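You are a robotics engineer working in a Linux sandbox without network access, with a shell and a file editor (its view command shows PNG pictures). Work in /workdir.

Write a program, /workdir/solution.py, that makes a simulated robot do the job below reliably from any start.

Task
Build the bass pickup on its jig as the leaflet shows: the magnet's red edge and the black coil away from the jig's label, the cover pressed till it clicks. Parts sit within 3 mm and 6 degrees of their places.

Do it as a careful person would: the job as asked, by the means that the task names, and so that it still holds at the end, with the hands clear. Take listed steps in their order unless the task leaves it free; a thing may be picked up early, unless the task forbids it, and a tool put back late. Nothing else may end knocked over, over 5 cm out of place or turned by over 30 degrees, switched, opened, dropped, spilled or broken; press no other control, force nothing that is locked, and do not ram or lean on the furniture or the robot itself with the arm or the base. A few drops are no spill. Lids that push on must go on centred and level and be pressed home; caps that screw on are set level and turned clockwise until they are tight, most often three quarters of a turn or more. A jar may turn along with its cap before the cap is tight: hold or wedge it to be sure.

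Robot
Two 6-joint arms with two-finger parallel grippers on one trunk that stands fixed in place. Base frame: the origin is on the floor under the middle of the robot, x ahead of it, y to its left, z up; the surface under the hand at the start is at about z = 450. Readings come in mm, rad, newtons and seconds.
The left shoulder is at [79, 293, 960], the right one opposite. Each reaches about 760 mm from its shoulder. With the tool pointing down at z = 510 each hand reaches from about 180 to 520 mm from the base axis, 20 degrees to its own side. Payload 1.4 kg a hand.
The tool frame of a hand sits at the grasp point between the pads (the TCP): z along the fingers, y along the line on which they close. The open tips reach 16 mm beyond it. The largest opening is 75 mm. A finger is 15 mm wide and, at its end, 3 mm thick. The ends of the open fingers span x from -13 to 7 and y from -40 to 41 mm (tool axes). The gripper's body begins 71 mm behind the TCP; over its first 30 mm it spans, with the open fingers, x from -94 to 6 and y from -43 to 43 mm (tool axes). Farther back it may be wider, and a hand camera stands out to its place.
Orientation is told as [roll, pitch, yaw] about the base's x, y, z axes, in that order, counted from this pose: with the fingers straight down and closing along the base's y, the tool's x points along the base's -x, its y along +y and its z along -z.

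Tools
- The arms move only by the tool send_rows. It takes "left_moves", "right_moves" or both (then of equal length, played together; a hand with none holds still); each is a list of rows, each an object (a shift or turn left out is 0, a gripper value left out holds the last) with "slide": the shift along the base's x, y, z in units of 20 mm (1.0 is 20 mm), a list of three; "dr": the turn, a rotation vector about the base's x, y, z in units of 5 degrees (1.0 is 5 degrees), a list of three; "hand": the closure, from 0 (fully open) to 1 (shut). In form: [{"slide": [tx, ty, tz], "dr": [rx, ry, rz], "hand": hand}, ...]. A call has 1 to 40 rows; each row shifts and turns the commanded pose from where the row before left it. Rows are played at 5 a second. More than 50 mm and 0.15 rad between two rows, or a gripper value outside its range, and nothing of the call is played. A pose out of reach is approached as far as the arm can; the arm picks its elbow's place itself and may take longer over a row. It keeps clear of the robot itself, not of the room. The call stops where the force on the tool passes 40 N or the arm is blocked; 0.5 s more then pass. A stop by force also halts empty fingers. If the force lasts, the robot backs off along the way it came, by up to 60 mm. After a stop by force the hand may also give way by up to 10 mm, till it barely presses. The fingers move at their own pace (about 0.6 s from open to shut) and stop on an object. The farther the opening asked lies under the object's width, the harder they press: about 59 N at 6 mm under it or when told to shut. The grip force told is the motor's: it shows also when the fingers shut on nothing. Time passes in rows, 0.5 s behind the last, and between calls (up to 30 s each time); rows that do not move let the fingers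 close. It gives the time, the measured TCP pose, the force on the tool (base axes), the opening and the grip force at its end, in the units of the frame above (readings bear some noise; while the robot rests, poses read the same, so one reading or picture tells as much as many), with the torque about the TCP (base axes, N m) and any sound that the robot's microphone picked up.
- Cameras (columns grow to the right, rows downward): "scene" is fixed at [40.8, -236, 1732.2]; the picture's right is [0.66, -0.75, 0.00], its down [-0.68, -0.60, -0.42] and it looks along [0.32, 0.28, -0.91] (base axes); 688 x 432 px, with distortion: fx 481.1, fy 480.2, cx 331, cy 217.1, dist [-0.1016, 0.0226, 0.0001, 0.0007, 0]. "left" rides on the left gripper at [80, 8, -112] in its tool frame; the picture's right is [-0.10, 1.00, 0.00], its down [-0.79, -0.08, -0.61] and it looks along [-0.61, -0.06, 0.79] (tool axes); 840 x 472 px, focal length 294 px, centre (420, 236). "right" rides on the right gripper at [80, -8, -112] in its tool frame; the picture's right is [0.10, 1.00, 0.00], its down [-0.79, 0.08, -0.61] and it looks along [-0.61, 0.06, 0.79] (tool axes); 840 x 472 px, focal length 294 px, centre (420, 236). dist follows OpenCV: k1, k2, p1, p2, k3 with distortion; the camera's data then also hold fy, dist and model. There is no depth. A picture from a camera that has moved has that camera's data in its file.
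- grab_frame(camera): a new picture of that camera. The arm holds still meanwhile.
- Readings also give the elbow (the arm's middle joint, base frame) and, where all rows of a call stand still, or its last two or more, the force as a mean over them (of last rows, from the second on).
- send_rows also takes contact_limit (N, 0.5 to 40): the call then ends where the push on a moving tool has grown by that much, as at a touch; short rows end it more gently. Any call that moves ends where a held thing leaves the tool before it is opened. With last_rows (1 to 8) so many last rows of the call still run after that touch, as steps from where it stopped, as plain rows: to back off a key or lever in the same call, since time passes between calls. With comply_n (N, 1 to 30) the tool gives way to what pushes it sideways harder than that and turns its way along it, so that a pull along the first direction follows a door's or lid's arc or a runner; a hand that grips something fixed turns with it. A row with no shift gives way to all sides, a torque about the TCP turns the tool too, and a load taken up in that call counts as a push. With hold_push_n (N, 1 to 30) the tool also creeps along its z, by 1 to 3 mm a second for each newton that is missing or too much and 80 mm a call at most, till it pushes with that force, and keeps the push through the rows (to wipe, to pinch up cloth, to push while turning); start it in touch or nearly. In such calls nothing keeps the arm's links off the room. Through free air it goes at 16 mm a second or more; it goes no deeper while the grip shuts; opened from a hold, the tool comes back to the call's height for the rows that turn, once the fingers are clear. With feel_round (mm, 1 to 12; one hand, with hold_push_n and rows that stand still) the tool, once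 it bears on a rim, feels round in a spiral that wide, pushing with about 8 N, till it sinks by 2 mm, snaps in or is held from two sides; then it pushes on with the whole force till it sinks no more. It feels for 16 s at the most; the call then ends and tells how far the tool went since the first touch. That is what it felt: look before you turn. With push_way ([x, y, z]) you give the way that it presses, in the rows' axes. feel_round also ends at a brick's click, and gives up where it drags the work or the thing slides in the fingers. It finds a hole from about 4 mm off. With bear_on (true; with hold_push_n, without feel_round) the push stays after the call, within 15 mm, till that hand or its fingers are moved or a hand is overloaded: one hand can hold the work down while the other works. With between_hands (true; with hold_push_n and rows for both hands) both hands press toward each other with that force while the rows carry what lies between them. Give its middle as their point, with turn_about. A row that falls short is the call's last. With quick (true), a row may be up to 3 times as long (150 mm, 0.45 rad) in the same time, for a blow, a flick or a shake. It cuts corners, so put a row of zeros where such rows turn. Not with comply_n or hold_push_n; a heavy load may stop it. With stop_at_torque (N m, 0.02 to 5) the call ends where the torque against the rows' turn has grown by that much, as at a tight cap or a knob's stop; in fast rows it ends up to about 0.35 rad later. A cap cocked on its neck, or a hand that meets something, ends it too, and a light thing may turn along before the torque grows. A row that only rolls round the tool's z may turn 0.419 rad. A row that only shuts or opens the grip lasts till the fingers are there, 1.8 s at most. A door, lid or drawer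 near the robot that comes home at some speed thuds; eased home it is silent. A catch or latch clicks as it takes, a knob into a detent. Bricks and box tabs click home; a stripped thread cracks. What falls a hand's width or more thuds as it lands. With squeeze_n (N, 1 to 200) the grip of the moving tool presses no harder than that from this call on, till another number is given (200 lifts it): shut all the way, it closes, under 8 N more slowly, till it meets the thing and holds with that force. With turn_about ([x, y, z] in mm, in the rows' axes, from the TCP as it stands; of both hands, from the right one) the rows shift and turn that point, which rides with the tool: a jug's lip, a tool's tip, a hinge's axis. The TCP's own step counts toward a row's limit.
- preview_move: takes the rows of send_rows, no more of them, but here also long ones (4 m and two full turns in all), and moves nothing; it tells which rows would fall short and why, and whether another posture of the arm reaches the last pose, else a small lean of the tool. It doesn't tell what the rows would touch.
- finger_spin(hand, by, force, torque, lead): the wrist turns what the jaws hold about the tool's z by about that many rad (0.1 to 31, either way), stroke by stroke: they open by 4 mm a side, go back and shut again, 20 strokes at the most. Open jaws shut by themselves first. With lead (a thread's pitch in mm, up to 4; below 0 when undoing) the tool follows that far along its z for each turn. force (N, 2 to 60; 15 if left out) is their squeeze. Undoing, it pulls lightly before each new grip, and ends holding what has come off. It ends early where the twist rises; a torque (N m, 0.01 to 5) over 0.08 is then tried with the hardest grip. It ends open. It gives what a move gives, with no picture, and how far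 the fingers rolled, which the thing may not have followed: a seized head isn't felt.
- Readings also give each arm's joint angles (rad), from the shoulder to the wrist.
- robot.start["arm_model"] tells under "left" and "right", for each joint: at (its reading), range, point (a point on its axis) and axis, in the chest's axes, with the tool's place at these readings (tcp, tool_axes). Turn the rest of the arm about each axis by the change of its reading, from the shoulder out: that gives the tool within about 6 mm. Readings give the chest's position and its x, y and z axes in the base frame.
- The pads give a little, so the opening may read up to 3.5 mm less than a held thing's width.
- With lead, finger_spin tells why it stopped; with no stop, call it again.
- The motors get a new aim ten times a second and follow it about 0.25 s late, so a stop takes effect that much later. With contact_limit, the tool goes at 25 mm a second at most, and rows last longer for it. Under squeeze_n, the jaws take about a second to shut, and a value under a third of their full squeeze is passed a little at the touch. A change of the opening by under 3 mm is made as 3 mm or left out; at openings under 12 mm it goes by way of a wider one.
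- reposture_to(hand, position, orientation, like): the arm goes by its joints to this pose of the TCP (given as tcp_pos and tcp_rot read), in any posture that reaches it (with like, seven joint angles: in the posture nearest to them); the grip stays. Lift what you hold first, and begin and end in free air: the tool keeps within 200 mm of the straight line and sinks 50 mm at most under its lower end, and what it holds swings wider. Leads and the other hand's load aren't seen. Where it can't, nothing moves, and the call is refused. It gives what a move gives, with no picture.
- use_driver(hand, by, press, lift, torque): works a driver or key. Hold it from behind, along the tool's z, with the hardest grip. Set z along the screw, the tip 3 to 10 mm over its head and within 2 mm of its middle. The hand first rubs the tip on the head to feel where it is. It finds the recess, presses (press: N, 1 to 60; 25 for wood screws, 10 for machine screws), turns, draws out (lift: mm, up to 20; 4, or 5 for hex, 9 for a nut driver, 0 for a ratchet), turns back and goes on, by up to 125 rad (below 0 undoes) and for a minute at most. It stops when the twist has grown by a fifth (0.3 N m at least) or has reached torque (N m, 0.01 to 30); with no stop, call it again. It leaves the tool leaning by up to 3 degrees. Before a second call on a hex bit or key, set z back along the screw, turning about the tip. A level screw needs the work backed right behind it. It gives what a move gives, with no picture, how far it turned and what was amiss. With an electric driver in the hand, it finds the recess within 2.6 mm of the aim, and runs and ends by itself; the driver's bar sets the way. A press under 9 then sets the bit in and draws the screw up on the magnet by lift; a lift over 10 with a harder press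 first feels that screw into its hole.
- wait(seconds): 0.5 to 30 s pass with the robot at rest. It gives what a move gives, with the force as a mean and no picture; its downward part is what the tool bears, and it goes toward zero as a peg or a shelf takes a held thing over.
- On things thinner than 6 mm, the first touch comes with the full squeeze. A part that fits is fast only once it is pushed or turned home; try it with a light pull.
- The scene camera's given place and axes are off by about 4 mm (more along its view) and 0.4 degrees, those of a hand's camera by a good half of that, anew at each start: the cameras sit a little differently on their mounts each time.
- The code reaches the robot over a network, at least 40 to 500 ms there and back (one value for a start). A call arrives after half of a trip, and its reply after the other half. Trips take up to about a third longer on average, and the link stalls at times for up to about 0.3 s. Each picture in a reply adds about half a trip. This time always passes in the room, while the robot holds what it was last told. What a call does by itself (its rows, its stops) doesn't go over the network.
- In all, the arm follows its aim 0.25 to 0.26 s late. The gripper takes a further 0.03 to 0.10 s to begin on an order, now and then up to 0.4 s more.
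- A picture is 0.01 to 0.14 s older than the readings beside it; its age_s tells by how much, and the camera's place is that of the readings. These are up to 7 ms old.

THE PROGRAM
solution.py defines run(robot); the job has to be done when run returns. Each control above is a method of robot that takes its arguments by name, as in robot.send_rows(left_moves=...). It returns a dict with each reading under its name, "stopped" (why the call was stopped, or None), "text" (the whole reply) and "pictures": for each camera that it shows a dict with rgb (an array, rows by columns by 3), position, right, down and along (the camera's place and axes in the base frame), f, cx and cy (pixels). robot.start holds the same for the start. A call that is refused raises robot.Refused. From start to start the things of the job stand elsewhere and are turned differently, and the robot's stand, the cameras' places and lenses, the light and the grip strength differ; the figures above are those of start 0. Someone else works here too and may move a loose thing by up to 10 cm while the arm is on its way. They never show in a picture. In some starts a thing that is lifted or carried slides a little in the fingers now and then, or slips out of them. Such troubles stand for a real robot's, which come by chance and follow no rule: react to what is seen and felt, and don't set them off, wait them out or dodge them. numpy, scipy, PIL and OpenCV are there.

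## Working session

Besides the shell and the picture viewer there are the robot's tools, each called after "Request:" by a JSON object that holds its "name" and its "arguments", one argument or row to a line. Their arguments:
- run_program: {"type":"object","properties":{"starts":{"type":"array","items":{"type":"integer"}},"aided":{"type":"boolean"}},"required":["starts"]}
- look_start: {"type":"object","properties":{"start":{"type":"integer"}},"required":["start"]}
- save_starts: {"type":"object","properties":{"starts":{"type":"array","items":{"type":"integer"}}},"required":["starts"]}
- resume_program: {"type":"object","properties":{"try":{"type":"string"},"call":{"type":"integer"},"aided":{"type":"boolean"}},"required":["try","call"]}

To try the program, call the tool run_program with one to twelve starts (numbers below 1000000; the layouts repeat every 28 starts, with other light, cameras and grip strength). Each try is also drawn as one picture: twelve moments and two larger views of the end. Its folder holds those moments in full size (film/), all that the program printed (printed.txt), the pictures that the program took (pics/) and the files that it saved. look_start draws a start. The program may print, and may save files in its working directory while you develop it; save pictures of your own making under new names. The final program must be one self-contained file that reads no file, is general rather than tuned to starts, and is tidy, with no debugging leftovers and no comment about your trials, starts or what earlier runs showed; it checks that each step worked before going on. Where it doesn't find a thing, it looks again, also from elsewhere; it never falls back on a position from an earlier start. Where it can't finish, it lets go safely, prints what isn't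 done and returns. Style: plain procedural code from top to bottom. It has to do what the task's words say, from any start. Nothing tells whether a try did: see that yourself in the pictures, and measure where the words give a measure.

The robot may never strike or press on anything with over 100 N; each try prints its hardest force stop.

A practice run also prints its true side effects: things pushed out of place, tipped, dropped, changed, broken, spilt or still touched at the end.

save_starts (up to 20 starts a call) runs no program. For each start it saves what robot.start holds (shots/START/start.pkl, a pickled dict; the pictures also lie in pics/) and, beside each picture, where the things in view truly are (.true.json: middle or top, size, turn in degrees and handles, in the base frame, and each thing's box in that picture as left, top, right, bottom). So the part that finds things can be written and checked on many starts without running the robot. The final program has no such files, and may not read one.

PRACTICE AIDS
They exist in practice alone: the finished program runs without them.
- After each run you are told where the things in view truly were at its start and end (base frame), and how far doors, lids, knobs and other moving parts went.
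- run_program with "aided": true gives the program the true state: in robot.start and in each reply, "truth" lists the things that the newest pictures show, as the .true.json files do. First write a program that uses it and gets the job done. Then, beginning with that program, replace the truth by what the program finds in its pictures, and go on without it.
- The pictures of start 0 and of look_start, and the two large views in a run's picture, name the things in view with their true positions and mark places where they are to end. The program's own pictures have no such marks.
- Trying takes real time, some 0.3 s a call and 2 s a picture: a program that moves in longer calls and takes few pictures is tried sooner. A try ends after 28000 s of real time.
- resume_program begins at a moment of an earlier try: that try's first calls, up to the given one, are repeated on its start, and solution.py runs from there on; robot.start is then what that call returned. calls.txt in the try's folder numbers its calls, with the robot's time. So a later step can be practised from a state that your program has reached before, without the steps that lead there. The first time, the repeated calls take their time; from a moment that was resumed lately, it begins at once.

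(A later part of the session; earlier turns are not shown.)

View /workdir/tmp/a.png

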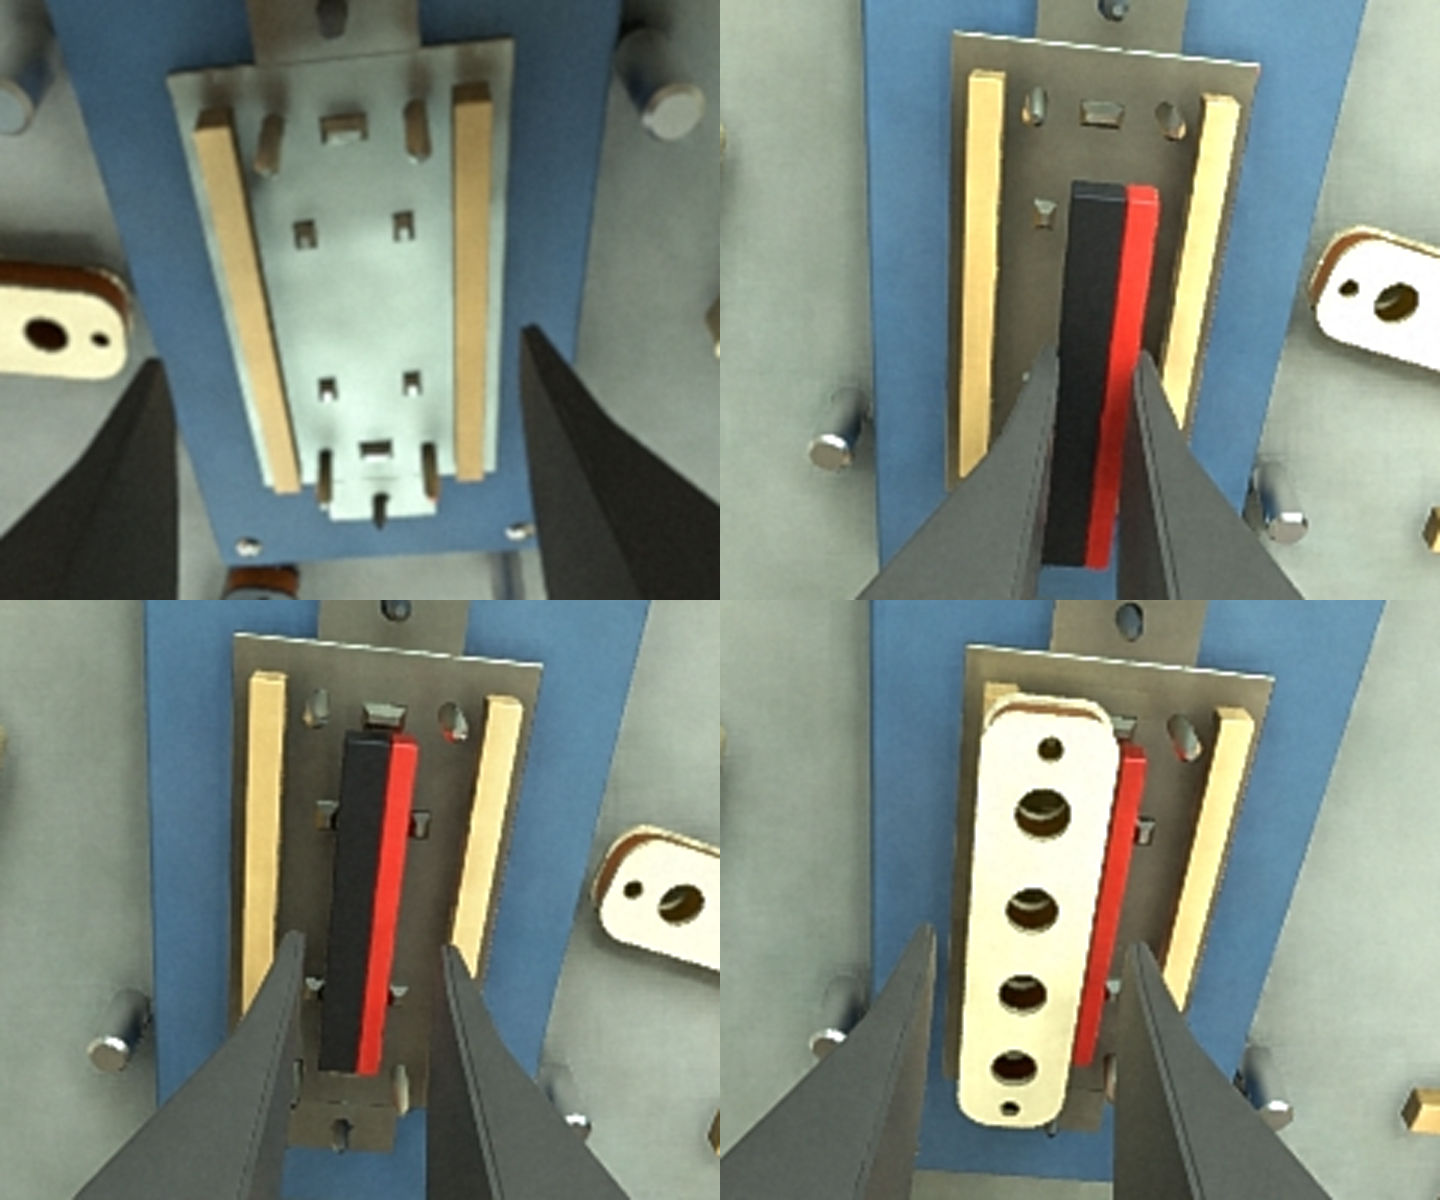

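```bash
cd /workdir && cat build.sh && wc -l src/*.py dev/*.py && cat src/a_head.py src/b_arm.py src/c_shapes.py
```

```text
cd /workdir; cat src/*.py > solution.py; [ "$1" = final ] || cat dev/hooks.py >> solution.py; python -m py_compile solution.py && wc -l solution.py
   80 src/a_head.py
  256 src/b_arm.py
  100 src/c_shapes.py
  265 src/d_vision.py
  340 src/e_find.py
  206 src/f_plan.py
  225 src/g_act.py
   63 src/h_job.py
   14 dev/cam.py
   43 dev/ex.py
   53 dev/hooks.py
   40 dev/kin.py
   86 dev/lib.py
   94 dev/meas.py
   23 dev/plan.py
   34 dev/vis0.py
 1922 total
"""Builds the bass pickup on its jig, guided by the two hand cameras.

Lengths are in mm, angles in rad, poses are 4x4 matrices in the base frame.
A part's own frame lies in the middle of its underside, x along its length.
"""
import cv2
import numpy as np
from scipy import fft
from scipy.linalg import block_diag
from scipy.spatial.transform import Rotation

inv = np.linalg.inv
norm = np.linalg.norm
rad = np.radians
RNG = np.random.default_rng(0)
UP = np.array([0.0, 0.0, 1.0])
BENCH_Z = 740.0
SIDE = {"left": 1, "right": -1}

JOB = {}      # the robot, its last reply and the progress of the work
ARMS = {}     # per hand: command, readings and calibration
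THINGS = {}   # per name: shape and pose of all that has been found


# ---------------------------------------------------------------- geometry

def shift(x=0.0, y=0.0, z=0.0):
    pose = np.eye(4)
    pose[:3, 3] = x, y, z
    return pose


def spin(axis, angle):
    """Rotation about the x (0), y (1) or z (2) axis; angle may be an array."""
    pose = np.tile(np.eye(4), np.shape(angle) + (1, 1))
    i, j = (axis + 1) % 3, (axis + 2) % 3
    pose[..., i, i] = pose[..., j, j] = np.cos(angle)
    pose[..., j, i] = np.sin(angle)
    pose[..., i, j] = -np.sin(angle)
    return pose


def twist_pose(twist):
    """Pose (or poses) from a shift and a rotation vector."""
    twist = np.asarray(twist, float)
    pose = np.tile(np.eye(4), twist.shape[:-1] + (1, 1))
    pose[..., :3, :3] = Rotation.from_rotvec(twist[..., 3:]).as_matrix()
    pose[..., :3, 3] = twist[..., :3]
    return pose


def pose_twist(pose):
    return np.r_[pose[:3, 3], Rotation.from_matrix(pose[:3, :3]).as_rotvec()]


def twist_map(pose):
    """The matrix that turns twists in the pose's own frame into twists in the frame that it is given in."""
    turn = pose[:3, :3]
    return np.block([[turn, np.cross(pose[:3, 3], turn.T).T], [0 * turn, turn]])


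def carry(pose, points):
    """Points of a pose's frame in the frame that it is given in; a stack of poses gives a stack of them."""
    points = np.asarray(points, float) @ np.swapaxes(pose[..., :3, :3], -1, -2)
    return points + (pose[:3, 3] if pose.ndim == 2 else pose[..., None, :3, 3])


def heading(pose):
    return np.arctan2(pose[1, 0], pose[0, 0])


def on_bench(x, y, yaw=0.0, height=0.0):
    return shift(x, y, BENCH_Z + height) @ spin(2, yaw)


def spread(mm, degrees):
    """Covariance of a pose from its standard deviations (one or three each)."""
    return np.diag(np.r_[np.ones(3) * mm, rad(np.ones(3) * degrees)] ** 2)


# ---------------------------------------------------------------- the arms

SHOULDER_OUT, UPPER_ARM, FOREARM, WRIST_LINK = 20.0, 264.0, (245.0, 60.0), 74.0
WRIST_TO_TCP = np.array([44.0, 0.0, 166.3])
JOINT_LOW = np.array([-2.58, -1.535, 0.035, -1.535, 0.035, -2.059])
JOINT_HIGH = np.array([2.58, 2.059, 3.054, 1.535, 3.106, 2.059])
POINTING_DOWN = np.diag([-1.0, 1.0, -1.0, 1.0])
FULL_OPENING = 75.0

FRICTION = rad([0.4, 1.6, 0.9, 1.25, 1.05, 0.85])    # how far a moving joint trails its command
DROOP = rad([0.0, 0.25, 0.1, 0.0, 0.0, 0.0])         # middle of that band
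BACKLASH = rad([0.065, 0.0, 0.0, 0.0, 0.065, 0.03])  # reading minus link, by the side that is driven
FLEX = np.array([0.12, 0.04, 0.04, 0.04, 0.05, 0.05])
RESTING = rad([0.14, -0.25, -0.1, 0.0, 0.37, 0.3])   # command less reading at which a joint does not creep
PULSE = np.array([1.8, 1.5, 1.5, 1.25, 1.4, 1.25])   # the shortest pulse that moves a joint, in units of its friction

# An arm's errors: six each of joint offsets, sag under load, camera mount and root.
USUAL_ERRORS = np.r_[np.zeros(6), rad([0, 0.06, 0.03, 0.45, 0.75, 0]), np.zeros(6), 0, 0, -1.5, 0, rad(-0.7), 0]
ERROR_SPREAD = np.r_[rad([2, 1, 1, 2.5, 2, 2]), rad([0.001, 0.06, 0.12, 0.3, 0.4, 0.001]),
                     2.2, 2.2, 2.8, rad([0.3, 0.3, 0.3]), 3, 2, 3, rad([0.25, 0.5, 0.001])]


def arm_root(hand, as_read=False):
    return ARMS[hand]["root"] @ twist_pose(ARMS[hand]["errors"][18:] * (not as_read))


def arm_chain(hand, q, as_read=False):
    """Tool pose at joint angles q, with a point on each joint's axis and the axis."""
    side = SIDE[hand]
    links = ((arm_root(hand, as_read), 2, q[0]),
             (shift(SHOULDER_OUT), 1, q[1]),
             (shift(z=UPPER_ARM), 1, q[2] - np.pi / 2),
             (shift(FOREARM[0], 0, FOREARM[1]), 1, q[3]),
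             (shift(WRIST_LINK), 2, side * (q[4] - np.pi / 2)),
             (np.eye(4), 0, q[5]))
    pose, points, axes = np.eye(4), [], []
    for link, axis, angle in links:
        pose = pose @ link @ spin(axis, angle)
        points.append(pose[:3, 3])
        axes.append(pose[:3, axis])
    axes[4] = axes[4] * side
    return pose @ spin(1, np.pi / 2) @ shift(*WRIST_TO_TCP), np.array(points), np.array(axes)


def tool_at(hand, q, as_read=False):
    return arm_chain(hand, q, as_read)[0]


def joints_for(hand, pose, as_read=False):
    """Joint angles for one tool pose or a stack of them; NaN where out of reach."""
    pose = inv(arm_root(hand, as_read)) @ pose
    turn = pose[..., :3, :3]
    wrist = pose[..., :3, 3] - turn @ WRIST_TO_TCP
    swing = np.arctan2(wrist[..., 1], wrist[..., 0])
    local = spin(2, -swing)[..., :3, :3] @ turn
    sideways = np.arcsin(np.clip(local[..., 1, 2], -1, 1))
    pitch = np.arctan2(-local[..., 2, 2], local[..., 0, 2])
    rest = (spin(2, -sideways) @ spin(1, -pitch))[..., :3, :3] @ local
    roll = np.arctan2(rest[..., 2, 1], rest[..., 1, 1])
    out = np.hypot(wrist[..., 0], wrist[..., 1]) - SHOULDER_OUT - WRIST_LINK * np.cos(pitch)
    up = wrist[..., 2] + WRIST_LINK * np.sin(pitch)
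    span = np.hypot(out, up)
    cosine = (UPPER_ARM ** 2 + span ** 2 - norm(FOREARM) ** 2) / (2 * UPPER_ARM * span)
    shoulder = np.arctan2(out, up) - np.arccos(np.where(abs(cosine) <= 1, cosine, np.nan))
    forearm = np.arctan2(FOREARM[1], FOREARM[0]) - np.arctan2(
        up - UPPER_ARM * np.cos(shoulder), out - UPPER_ARM * np.sin(shoulder))
    return np.stack([swing, shoulder, forearm - shoulder + np.pi / 2, pitch - forearm,
                     np.pi / 2 + SIDE[hand] * sideways, roll], -1)


def joint_room(q):
    """Angle left to the nearest joint limit or to the stretched elbow; -1 out of reach."""
    room = np.minimum(q - JOINT_LOW, JOINT_HIGH - q).min(-1)
    return np.nan_to_num(np.minimum(room, (q[..., 2] - 0.45) / 2), nan=-1.0)


def gravity_load(hand, q):
    """Weight moment on each joint, in N m."""
    pose, points, axes = arm_chain(hand, q)
    masses = ((1, 1.4, (points[1] + points[2]) / 2), (2, 1.0, (points[2] + points[3]) / 2),
              (3, 0.45, points[4]), (5, 0.8, carry(pose, [-35, 0, -100])))
    load = np.zeros(6)
    for joint, mass, centre in masses:
        moment = np.cross(centre - points[:joint + 1], -0.00981 * mass * UP)
        load[:joint + 1] += (moment * axes[:joint + 1]).sum(1)
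    return load


def joint_error(hand, q):
    """True joint angles less those that are read, as far as calibrated."""
    errors = ARMS[hand]["errors"]
    return errors[:6] + errors[6:12] * gravity_load(hand, q)


def read_pose(reply, hand):
    pose = shift(*reply[hand + "_tcp_pos"])
    pose[:3, :3] = Rotation.from_euler("xyz", reply[hand + "_tcp_rot"]).as_matrix()
    return pose @ POINTING_DOWN


def take_readings(reply):
    """Stores each arm's joint angles, freed of the give between motor and link."""
    JOB["reply"] = reply
    for hand, arm in ARMS.items():
        q = joints_for(hand, read_pose(reply, hand), True)
        lead = arm["command"] - q
        arm["q"] = q - BACKLASH * np.tanh(lead / (0.1 * FRICTION)) - FLEX * lead
        arm["opening"] = reply[hand + "_opening"]


def true_joints(hand):
    arm = ARMS[hand]
    return arm["q"] + joint_error(hand, arm["q"]) + arm["bias"]


def tool_pose(hand):
    return tool_at(hand, true_joints(hand))


def set_up(robot):
    JOB.clear()
    THINGS.clear()
    JOB.update(robot=robot, held=None, clicked=False, misses=[])
    start = robot.start
    for hand in SIDE:
        points = np.array(start["arm_model"][hand]["point"]) + start["chest position"]
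        ARMS[hand] = {"root": shift(points[0, 0], points[0, 1], points[1, 2]), "errors": USUAL_ERRORS,
                      "bias": np.zeros(6), "pulse": np.tile(PULSE, (2, 1))}
        ARMS[hand]["command"] = joints_for(hand, read_pose(start, hand), True)
        ARMS[hand]["mount"] = inv(read_pose(start, hand)) @ camera_pose(start["pictures"][hand])
    take_readings(start)


# ---------------------------------------------------------------- motion

def row_between(first, second):
    turn = Rotation.from_matrix(second[:3, :3] @ first[:3, :3].T).as_rotvec(degrees=True)
    return {"slide": ((second[:3, 3] - first[:3, 3]) / 20).tolist(), "dr": (turn / 5).tolist()}


def row_size(row):
    """A row's length as a share of the longest that is played."""
    return max(norm(row["slide"]) * 20 / 49, rad(norm(row["dr"]) * 5) / 0.147)


def reset_command(hand):
    """After a call was cut short, sets the arm's command to a known pose just above where it stands."""
    pose = shift(z=3) @ read_pose(JOB["reply"], hand)
    angles = Rotation.from_matrix((pose @ POINTING_DOWN)[:3, :3]).as_euler("xyz")
    ARMS[hand]["command"] = joints_for(hand, read_pose(JOB["reply"], hand), True)
    try:
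        reply = JOB["robot"].reposture_to(hand=hand, position=pose[:3, 3].tolist(), orientation=angles.tolist())
        ARMS[hand]["command"] = joints_for(hand, pose, True)
        take_readings(reply)
    except JOB["robot"].Refused:
        pass


def play(hand, commands, opening=None):
    """Sends joint commands, in one row each or as many as it takes. Tells whether all were played."""
    arm = ARMS[hand]
    steps, last = [], arm["command"]
    for command in commands:
        command = np.clip(command, JOINT_LOW + 0.01, JOINT_HIGH - 0.01)
        command[2] = max(command[2], 0.36)
        count = 1 + int(1.1 * row_size(row_between(tool_at(hand, last), tool_at(hand, command))))
        steps += list(np.linspace(last, command, count + 1)[1:])
        last = command
    for first in range(0, len(steps), 40):
        chunk = steps[first:first + 40]
        poses = [tool_at(hand, q, True) for q in [arm["command"]] + chunk]
        rows = [row_between(a, b) for a, b in zip(poses, poses[1:])]
        if opening is not None:
            rows[0]["hand"] = float(np.clip(1 - opening / FULL_OPENING, 0, 1))
        reply = JOB["robot"].send_rows(**{hand + "_moves": rows})
        arm["command"] = chunk[-1]
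        take_readings(reply)
        JOB["clicked"] |= "click" in reply["text"]
        if reply["stopped"] or "out of reach" in reply["text"]:
            reset_command(hand)
            return False
    return True


def set_fingers(hand, opening):
    play(hand, [ARMS[hand]["q"] + RESTING] * 6, opening)


def follow(hand, path, opening=None, relax=True):
    """Moves along true joint angles, leading each joint by its friction."""
    arm = ARMS[hand]
    if np.isnan(path).any():
        return False
    path = np.array([arm["q"]] + [q - joint_error(hand, q) - arm["bias"] for q in path])
    leads = np.clip(np.diff(path, axis=0) * len(path) / rad(0.3), -1, 1) * FRICTION
    commands = [path[0] - DROOP + 0.9 * leads[0]] + list(path[1:] - DROOP + leads)
    commands += [commands[-1]] * 2 + [path[-1] + RESTING] * relax
    return play(hand, commands, opening)


def slide_to(hand, pose, step=6.0, relax=True):
    """Moves the tool along a straight line, by about step mm a row."""
    here = tool_pose(hand)
    way = pose_twist(inv(here) @ pose)
    count = 2 + int((norm(way[:3]) + 100 * norm(way[3:])) / step)
    return follow(hand, joints_for(hand, here @ twist_pose(np.linspace(0, 1, count + 1)[1:, None] * way)), relax=relax)


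def nudge(hand, change):
    """Turns joints by fractions of a degree with one short pulse, and learns how strong a pulse they need."""
    arm = ARMS[hand]
    before, way = arm["q"], np.sign(change)
    index = (way > 0).astype(int), np.arange(6)
    pulse = way * (arm["pulse"][index] * FRICTION + 1.5 * abs(change)) - DROOP
    play(hand, [before + np.where(way, pulse, RESTING), before + RESTING, before + RESTING])
    missing = way * (change - (arm["q"] - before))
    arm["pulse"][index] += np.clip(missing / FRICTION, -0.15, 0.15)
    arm["pulse"] = np.clip(arm["pulse"], PULSE - 0.5, PULSE + 0.9)


def steering(hand, goal, point):
    """The turns of shoulder and wrist that give a point of the tool its place and heading in the goal pose.

    Also gives how far each of these turns moves what the tool holds.
    """
    tool, points, axes = arm_chain(hand, true_joints(hand))
    here = carry(tool, point)
    turn = Rotation.from_matrix(goal[:3, :3] @ tool[:3, :3].T).as_rotvec()[2]
    effects = np.c_[np.cross(axes, here - points), 50 * axes[:, 2]]
    change = np.zeros(6)
    change[[1, 3, 4, 5]] = np.linalg.solve(effects[[1, 3, 4, 5]].T, np.r_[carry(goal, point) - here, 50 * turn])
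    return change, abs(change) * norm(effects, axis=1)


def trim(hand, goal, point, tolerances):
    """Nudges each joint until what it leaves undone is under its tolerance. Tells whether nothing was to do."""
    for count in range(12):
        change, misses = steering(hand, goal, point)
        if (misses < tolerances).all():
            break
        nudge(hand, np.clip(change, -0.012, 0.012) * (misses > 0.7 * np.array(tolerances)))
    return count == 0


def hand_pose(x, y, z, yaw, lean):
    """Tool pose whose camera looks toward yaw, the hand leaning back by lean."""
    return shift(x, y, z) @ spin(2, yaw) @ spin(1, -lean) @ POINTING_DOWN


def camera_pose(picture):
    axes = np.array([picture["right"], picture["down"], picture["along"]]).T
    pose = shift(*picture["position"])
    pose[:3, :3] = Rotation.from_matrix(axes).as_matrix()
    return pose


# ---------------------------------------------------------------- shapes
# Edges are rows of a point and a direction, boxes rows of two corners,
# posts rows of x, y, foot, top and radius.

def line(start, end, step=3.0):
    start, end = np.array(start, float), np.array(end, float)
    count = max(2, int(norm(end - start) / step))
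    share = (np.arange(count)[:, None] + 1) / (count + 1)
    return np.hstack([start + share * (end - start), np.tile((end - start) / norm(end - start), (count, 1))])


def arc(x, y, z, radius, first=0.0, last=2 * np.pi, step=2.2):
    count = max(2, int(radius * (last - first) / step + 2.5))
    angle = first + (np.arange(count) + 0.5) / count * (last - first)
    c, s = np.cos(angle), np.sin(angle)
    return np.c_[x + radius * c, y + radius * s, np.full(count, z), -s, c, np.zeros(count)]


def outline(half_x, half_y, z, corner=0.0, x=0.0, y=0.0):
    a, b = half_x - corner, half_y - corner
    edges = [line((x - a, y + s * half_y, z), (x + a, y + s * half_y, z)) for s in (-1, 1)]
    edges += [line((x + s * half_x, y - b, z), (x + s * half_x, y + b, z), 2.0) for s in (-1, 1)]
    if corner > 2:
        edges += [arc(x + i * a, y + j * b, z, corner, k * np.pi / 2, (k + 1) * np.pi / 2)
                  for k, (i, j) in enumerate(((1, 1), (-1, 1), (-1, -1), (1, -1)))]
    return np.vstack(edges)


def block_edges(half_x, half_y, foot, top, x=0.0, y=0.0):
    uprights = [line((x + i * half_x, y + j * half_y, foot), (x + i * half_x, y + j * half_y, top))
                for i in (-1, 1) for j in (-1, 1) if top - foot > 5]
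    return np.vstack([outline(half_x, half_y, z, 0, x, y) for z in (foot, top)] + uprights)


def box(half_x, half_y, foot, top, x=0.0, y=0.0):
    return [x - half_x, y - half_y, foot, x + half_x, y + half_y, top]


def box_corners(boxes, margin=0.0):
    boxes = np.array(boxes, float) + np.repeat([-margin, margin], 3)
    return boxes[:, [[i, j, k] for i in (0, 3) for j in (1, 4) for k in (2, 5)]]


def shape_of(edges, boxes, posts=()):
    boxes = np.array(boxes, float)
    return {"edges": np.vstack(edges), "boxes": boxes, "posts": list(posts),
            "size": boxes[:, 3:].max(0)}


POLE_RADIUS, POLE_HEIGHT = 4.8, 25.0
POLE_HOLES = (-28.5, -9.5, 9.5, 28.5)
BOTH = (-1, 1)
NO_EDGES = np.zeros((0, 6))

SHAPES = {
    "jig": shape_of(
        [block_edges(85, 45, 0, 15)] + [arc(i * 76.5, j * 36.5, 16, 3.4) for i in BOTH for j in BOTH],
        [box(85, 45, 0, 15)], [(i * 57, 0, 15, 23, 2) for i in BOTH]),
    "plate": shape_of(
        [block_edges(50, 28, 0, 2.5)] + [block_edges(7, 13, 0, 2.5, x=i * 57) for i in BOTH]
        + [arc(i * 57, 0, 2.5, 2.4) for i in BOTH] + [block_edges(44, 3, 2.5, 10.5, y=j * 21) for j in BOTH],
        [box(50.1, 28, 0, 2.6), box(64, 13, 0, 2.6)] + [box(44, 3, 2.5, 10.5, y=j * 21) for j in BOTH],
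        [(i * 40, j * 12, 3.5, 16, 2) for i in BOTH for j in BOTH]),
    "magnet": shape_of([block_edges(36, 6.5, 0, 8), line((-36, 2, 8), (36, 2, 8))], [box(36, 6.5, 0, 8)]),
    "coil": shape_of(
        [outline(45, 11.5, z, 6.5) for z in (0, 12)] + [arc(x, 0, 12, 4.9) for x in POLE_HOLES]
        + [arc(i * 40, 0, 12, 2.2) for i in BOTH],
        [box(45, 5, 0, 12), box(38.5, 11.5, 0, 12), box(43, 9.5, 0, 12)]),
    "pole": shape_of([NO_EDGES], [box(POLE_RADIUS, POLE_RADIUS, 0, POLE_HEIGHT)],
                     [(0, 0, 0, POLE_HEIGHT, POLE_RADIUS)]),
    "cover": shape_of(
        [outline(50, 28, z, 2) for z in (0, 23)] + [arc(x, j * 12, 23, 5.5) for x in POLE_HOLES for j in BOTH],
        [box(50, 28, 0, 23)]),
    "ring": shape_of(
        [outline(66, 37, z, 4) for z in (0, 11)] + [block_edges(50.5, 28.5, 0, 11)]
        + [arc(i * 57, 0, 11, 2.5) for i in BOTH],
        [box(7.75, 37, 0, 11, x=i * 58.25) for i in BOTH] + [box(66, 4.25, 0, 11, y=j * 32.75) for j in BOTH]),
    "rack": shape_of(
        [outline(68, 34, 12), outline(80, 34, 0)] + [outline(6, 34, 4, x=i * 74) for i in BOTH]
        + [arc(i * 74, 0, 5, 3.2) for i in BOTH] + [arc(x, j * 20, 12, 5.1) for x in (-54, -18, 18, 54) for j in BOTH],
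        [box(68, 34, 0, 12), box(80, 34, 0, 4)]),
    "rest": shape_of(
        [block_edges(5, 30, 0, 8, x=i * 30) for i in BOTH] + [outline(25, 6, 4)],
        [box(5, 30, 0, 8, x=i * 30) for i in BOTH] + [box(26, 6, 0, 4)]),
    "leaflet": shape_of([NO_EDGES], [box(5, 400, 0, 330, x=5)]),
}

# How parts are gripped: points between the fingertips, the fingers' heading there, the width, a cost.
GRIPS = {
    "plate": [(x, 0, 4.5, 0, 48, (x / 22) ** 2) for x in (-32, -20, -10, 0, 10, 20, 32)],
    "magnet": [(x, 0, 2, 0, 13, (x / 14) ** 2) for x in (-28, -19, -10, -4, 0, 4, 10, 19, 28)],
    "coil": [(x, 0, z, 0, 23, (x / 22) ** 2 + z / 10) for x in (-32, -20, -10, 0, 10, 20, 32) for z in (2.5, 7)],
    "pole": [(0, 0, 14.5, 0, 2 * POLE_RADIUS, 0)],
    "cover": [(x, 0, z, 0, 56, (x / 22) ** 2 + z / 10) for x in (-36, -22, -10, 0, 10, 22, 36) for z in (7, 15)],
    "ring": [(x, j * 32.75, z, 0, 8.5, (x / 22) ** 2 + z / 10)
             for x in (-36, -22, -10, 0, 10, 22, 36) for j in BOTH for z in (2, 6)]
    + [(i * 58.25, y, 2, np.pi / 2, 15.5, 1 + (y / 22) ** 2) for i in BOTH for y in (-14, 0, 14)],
}
```

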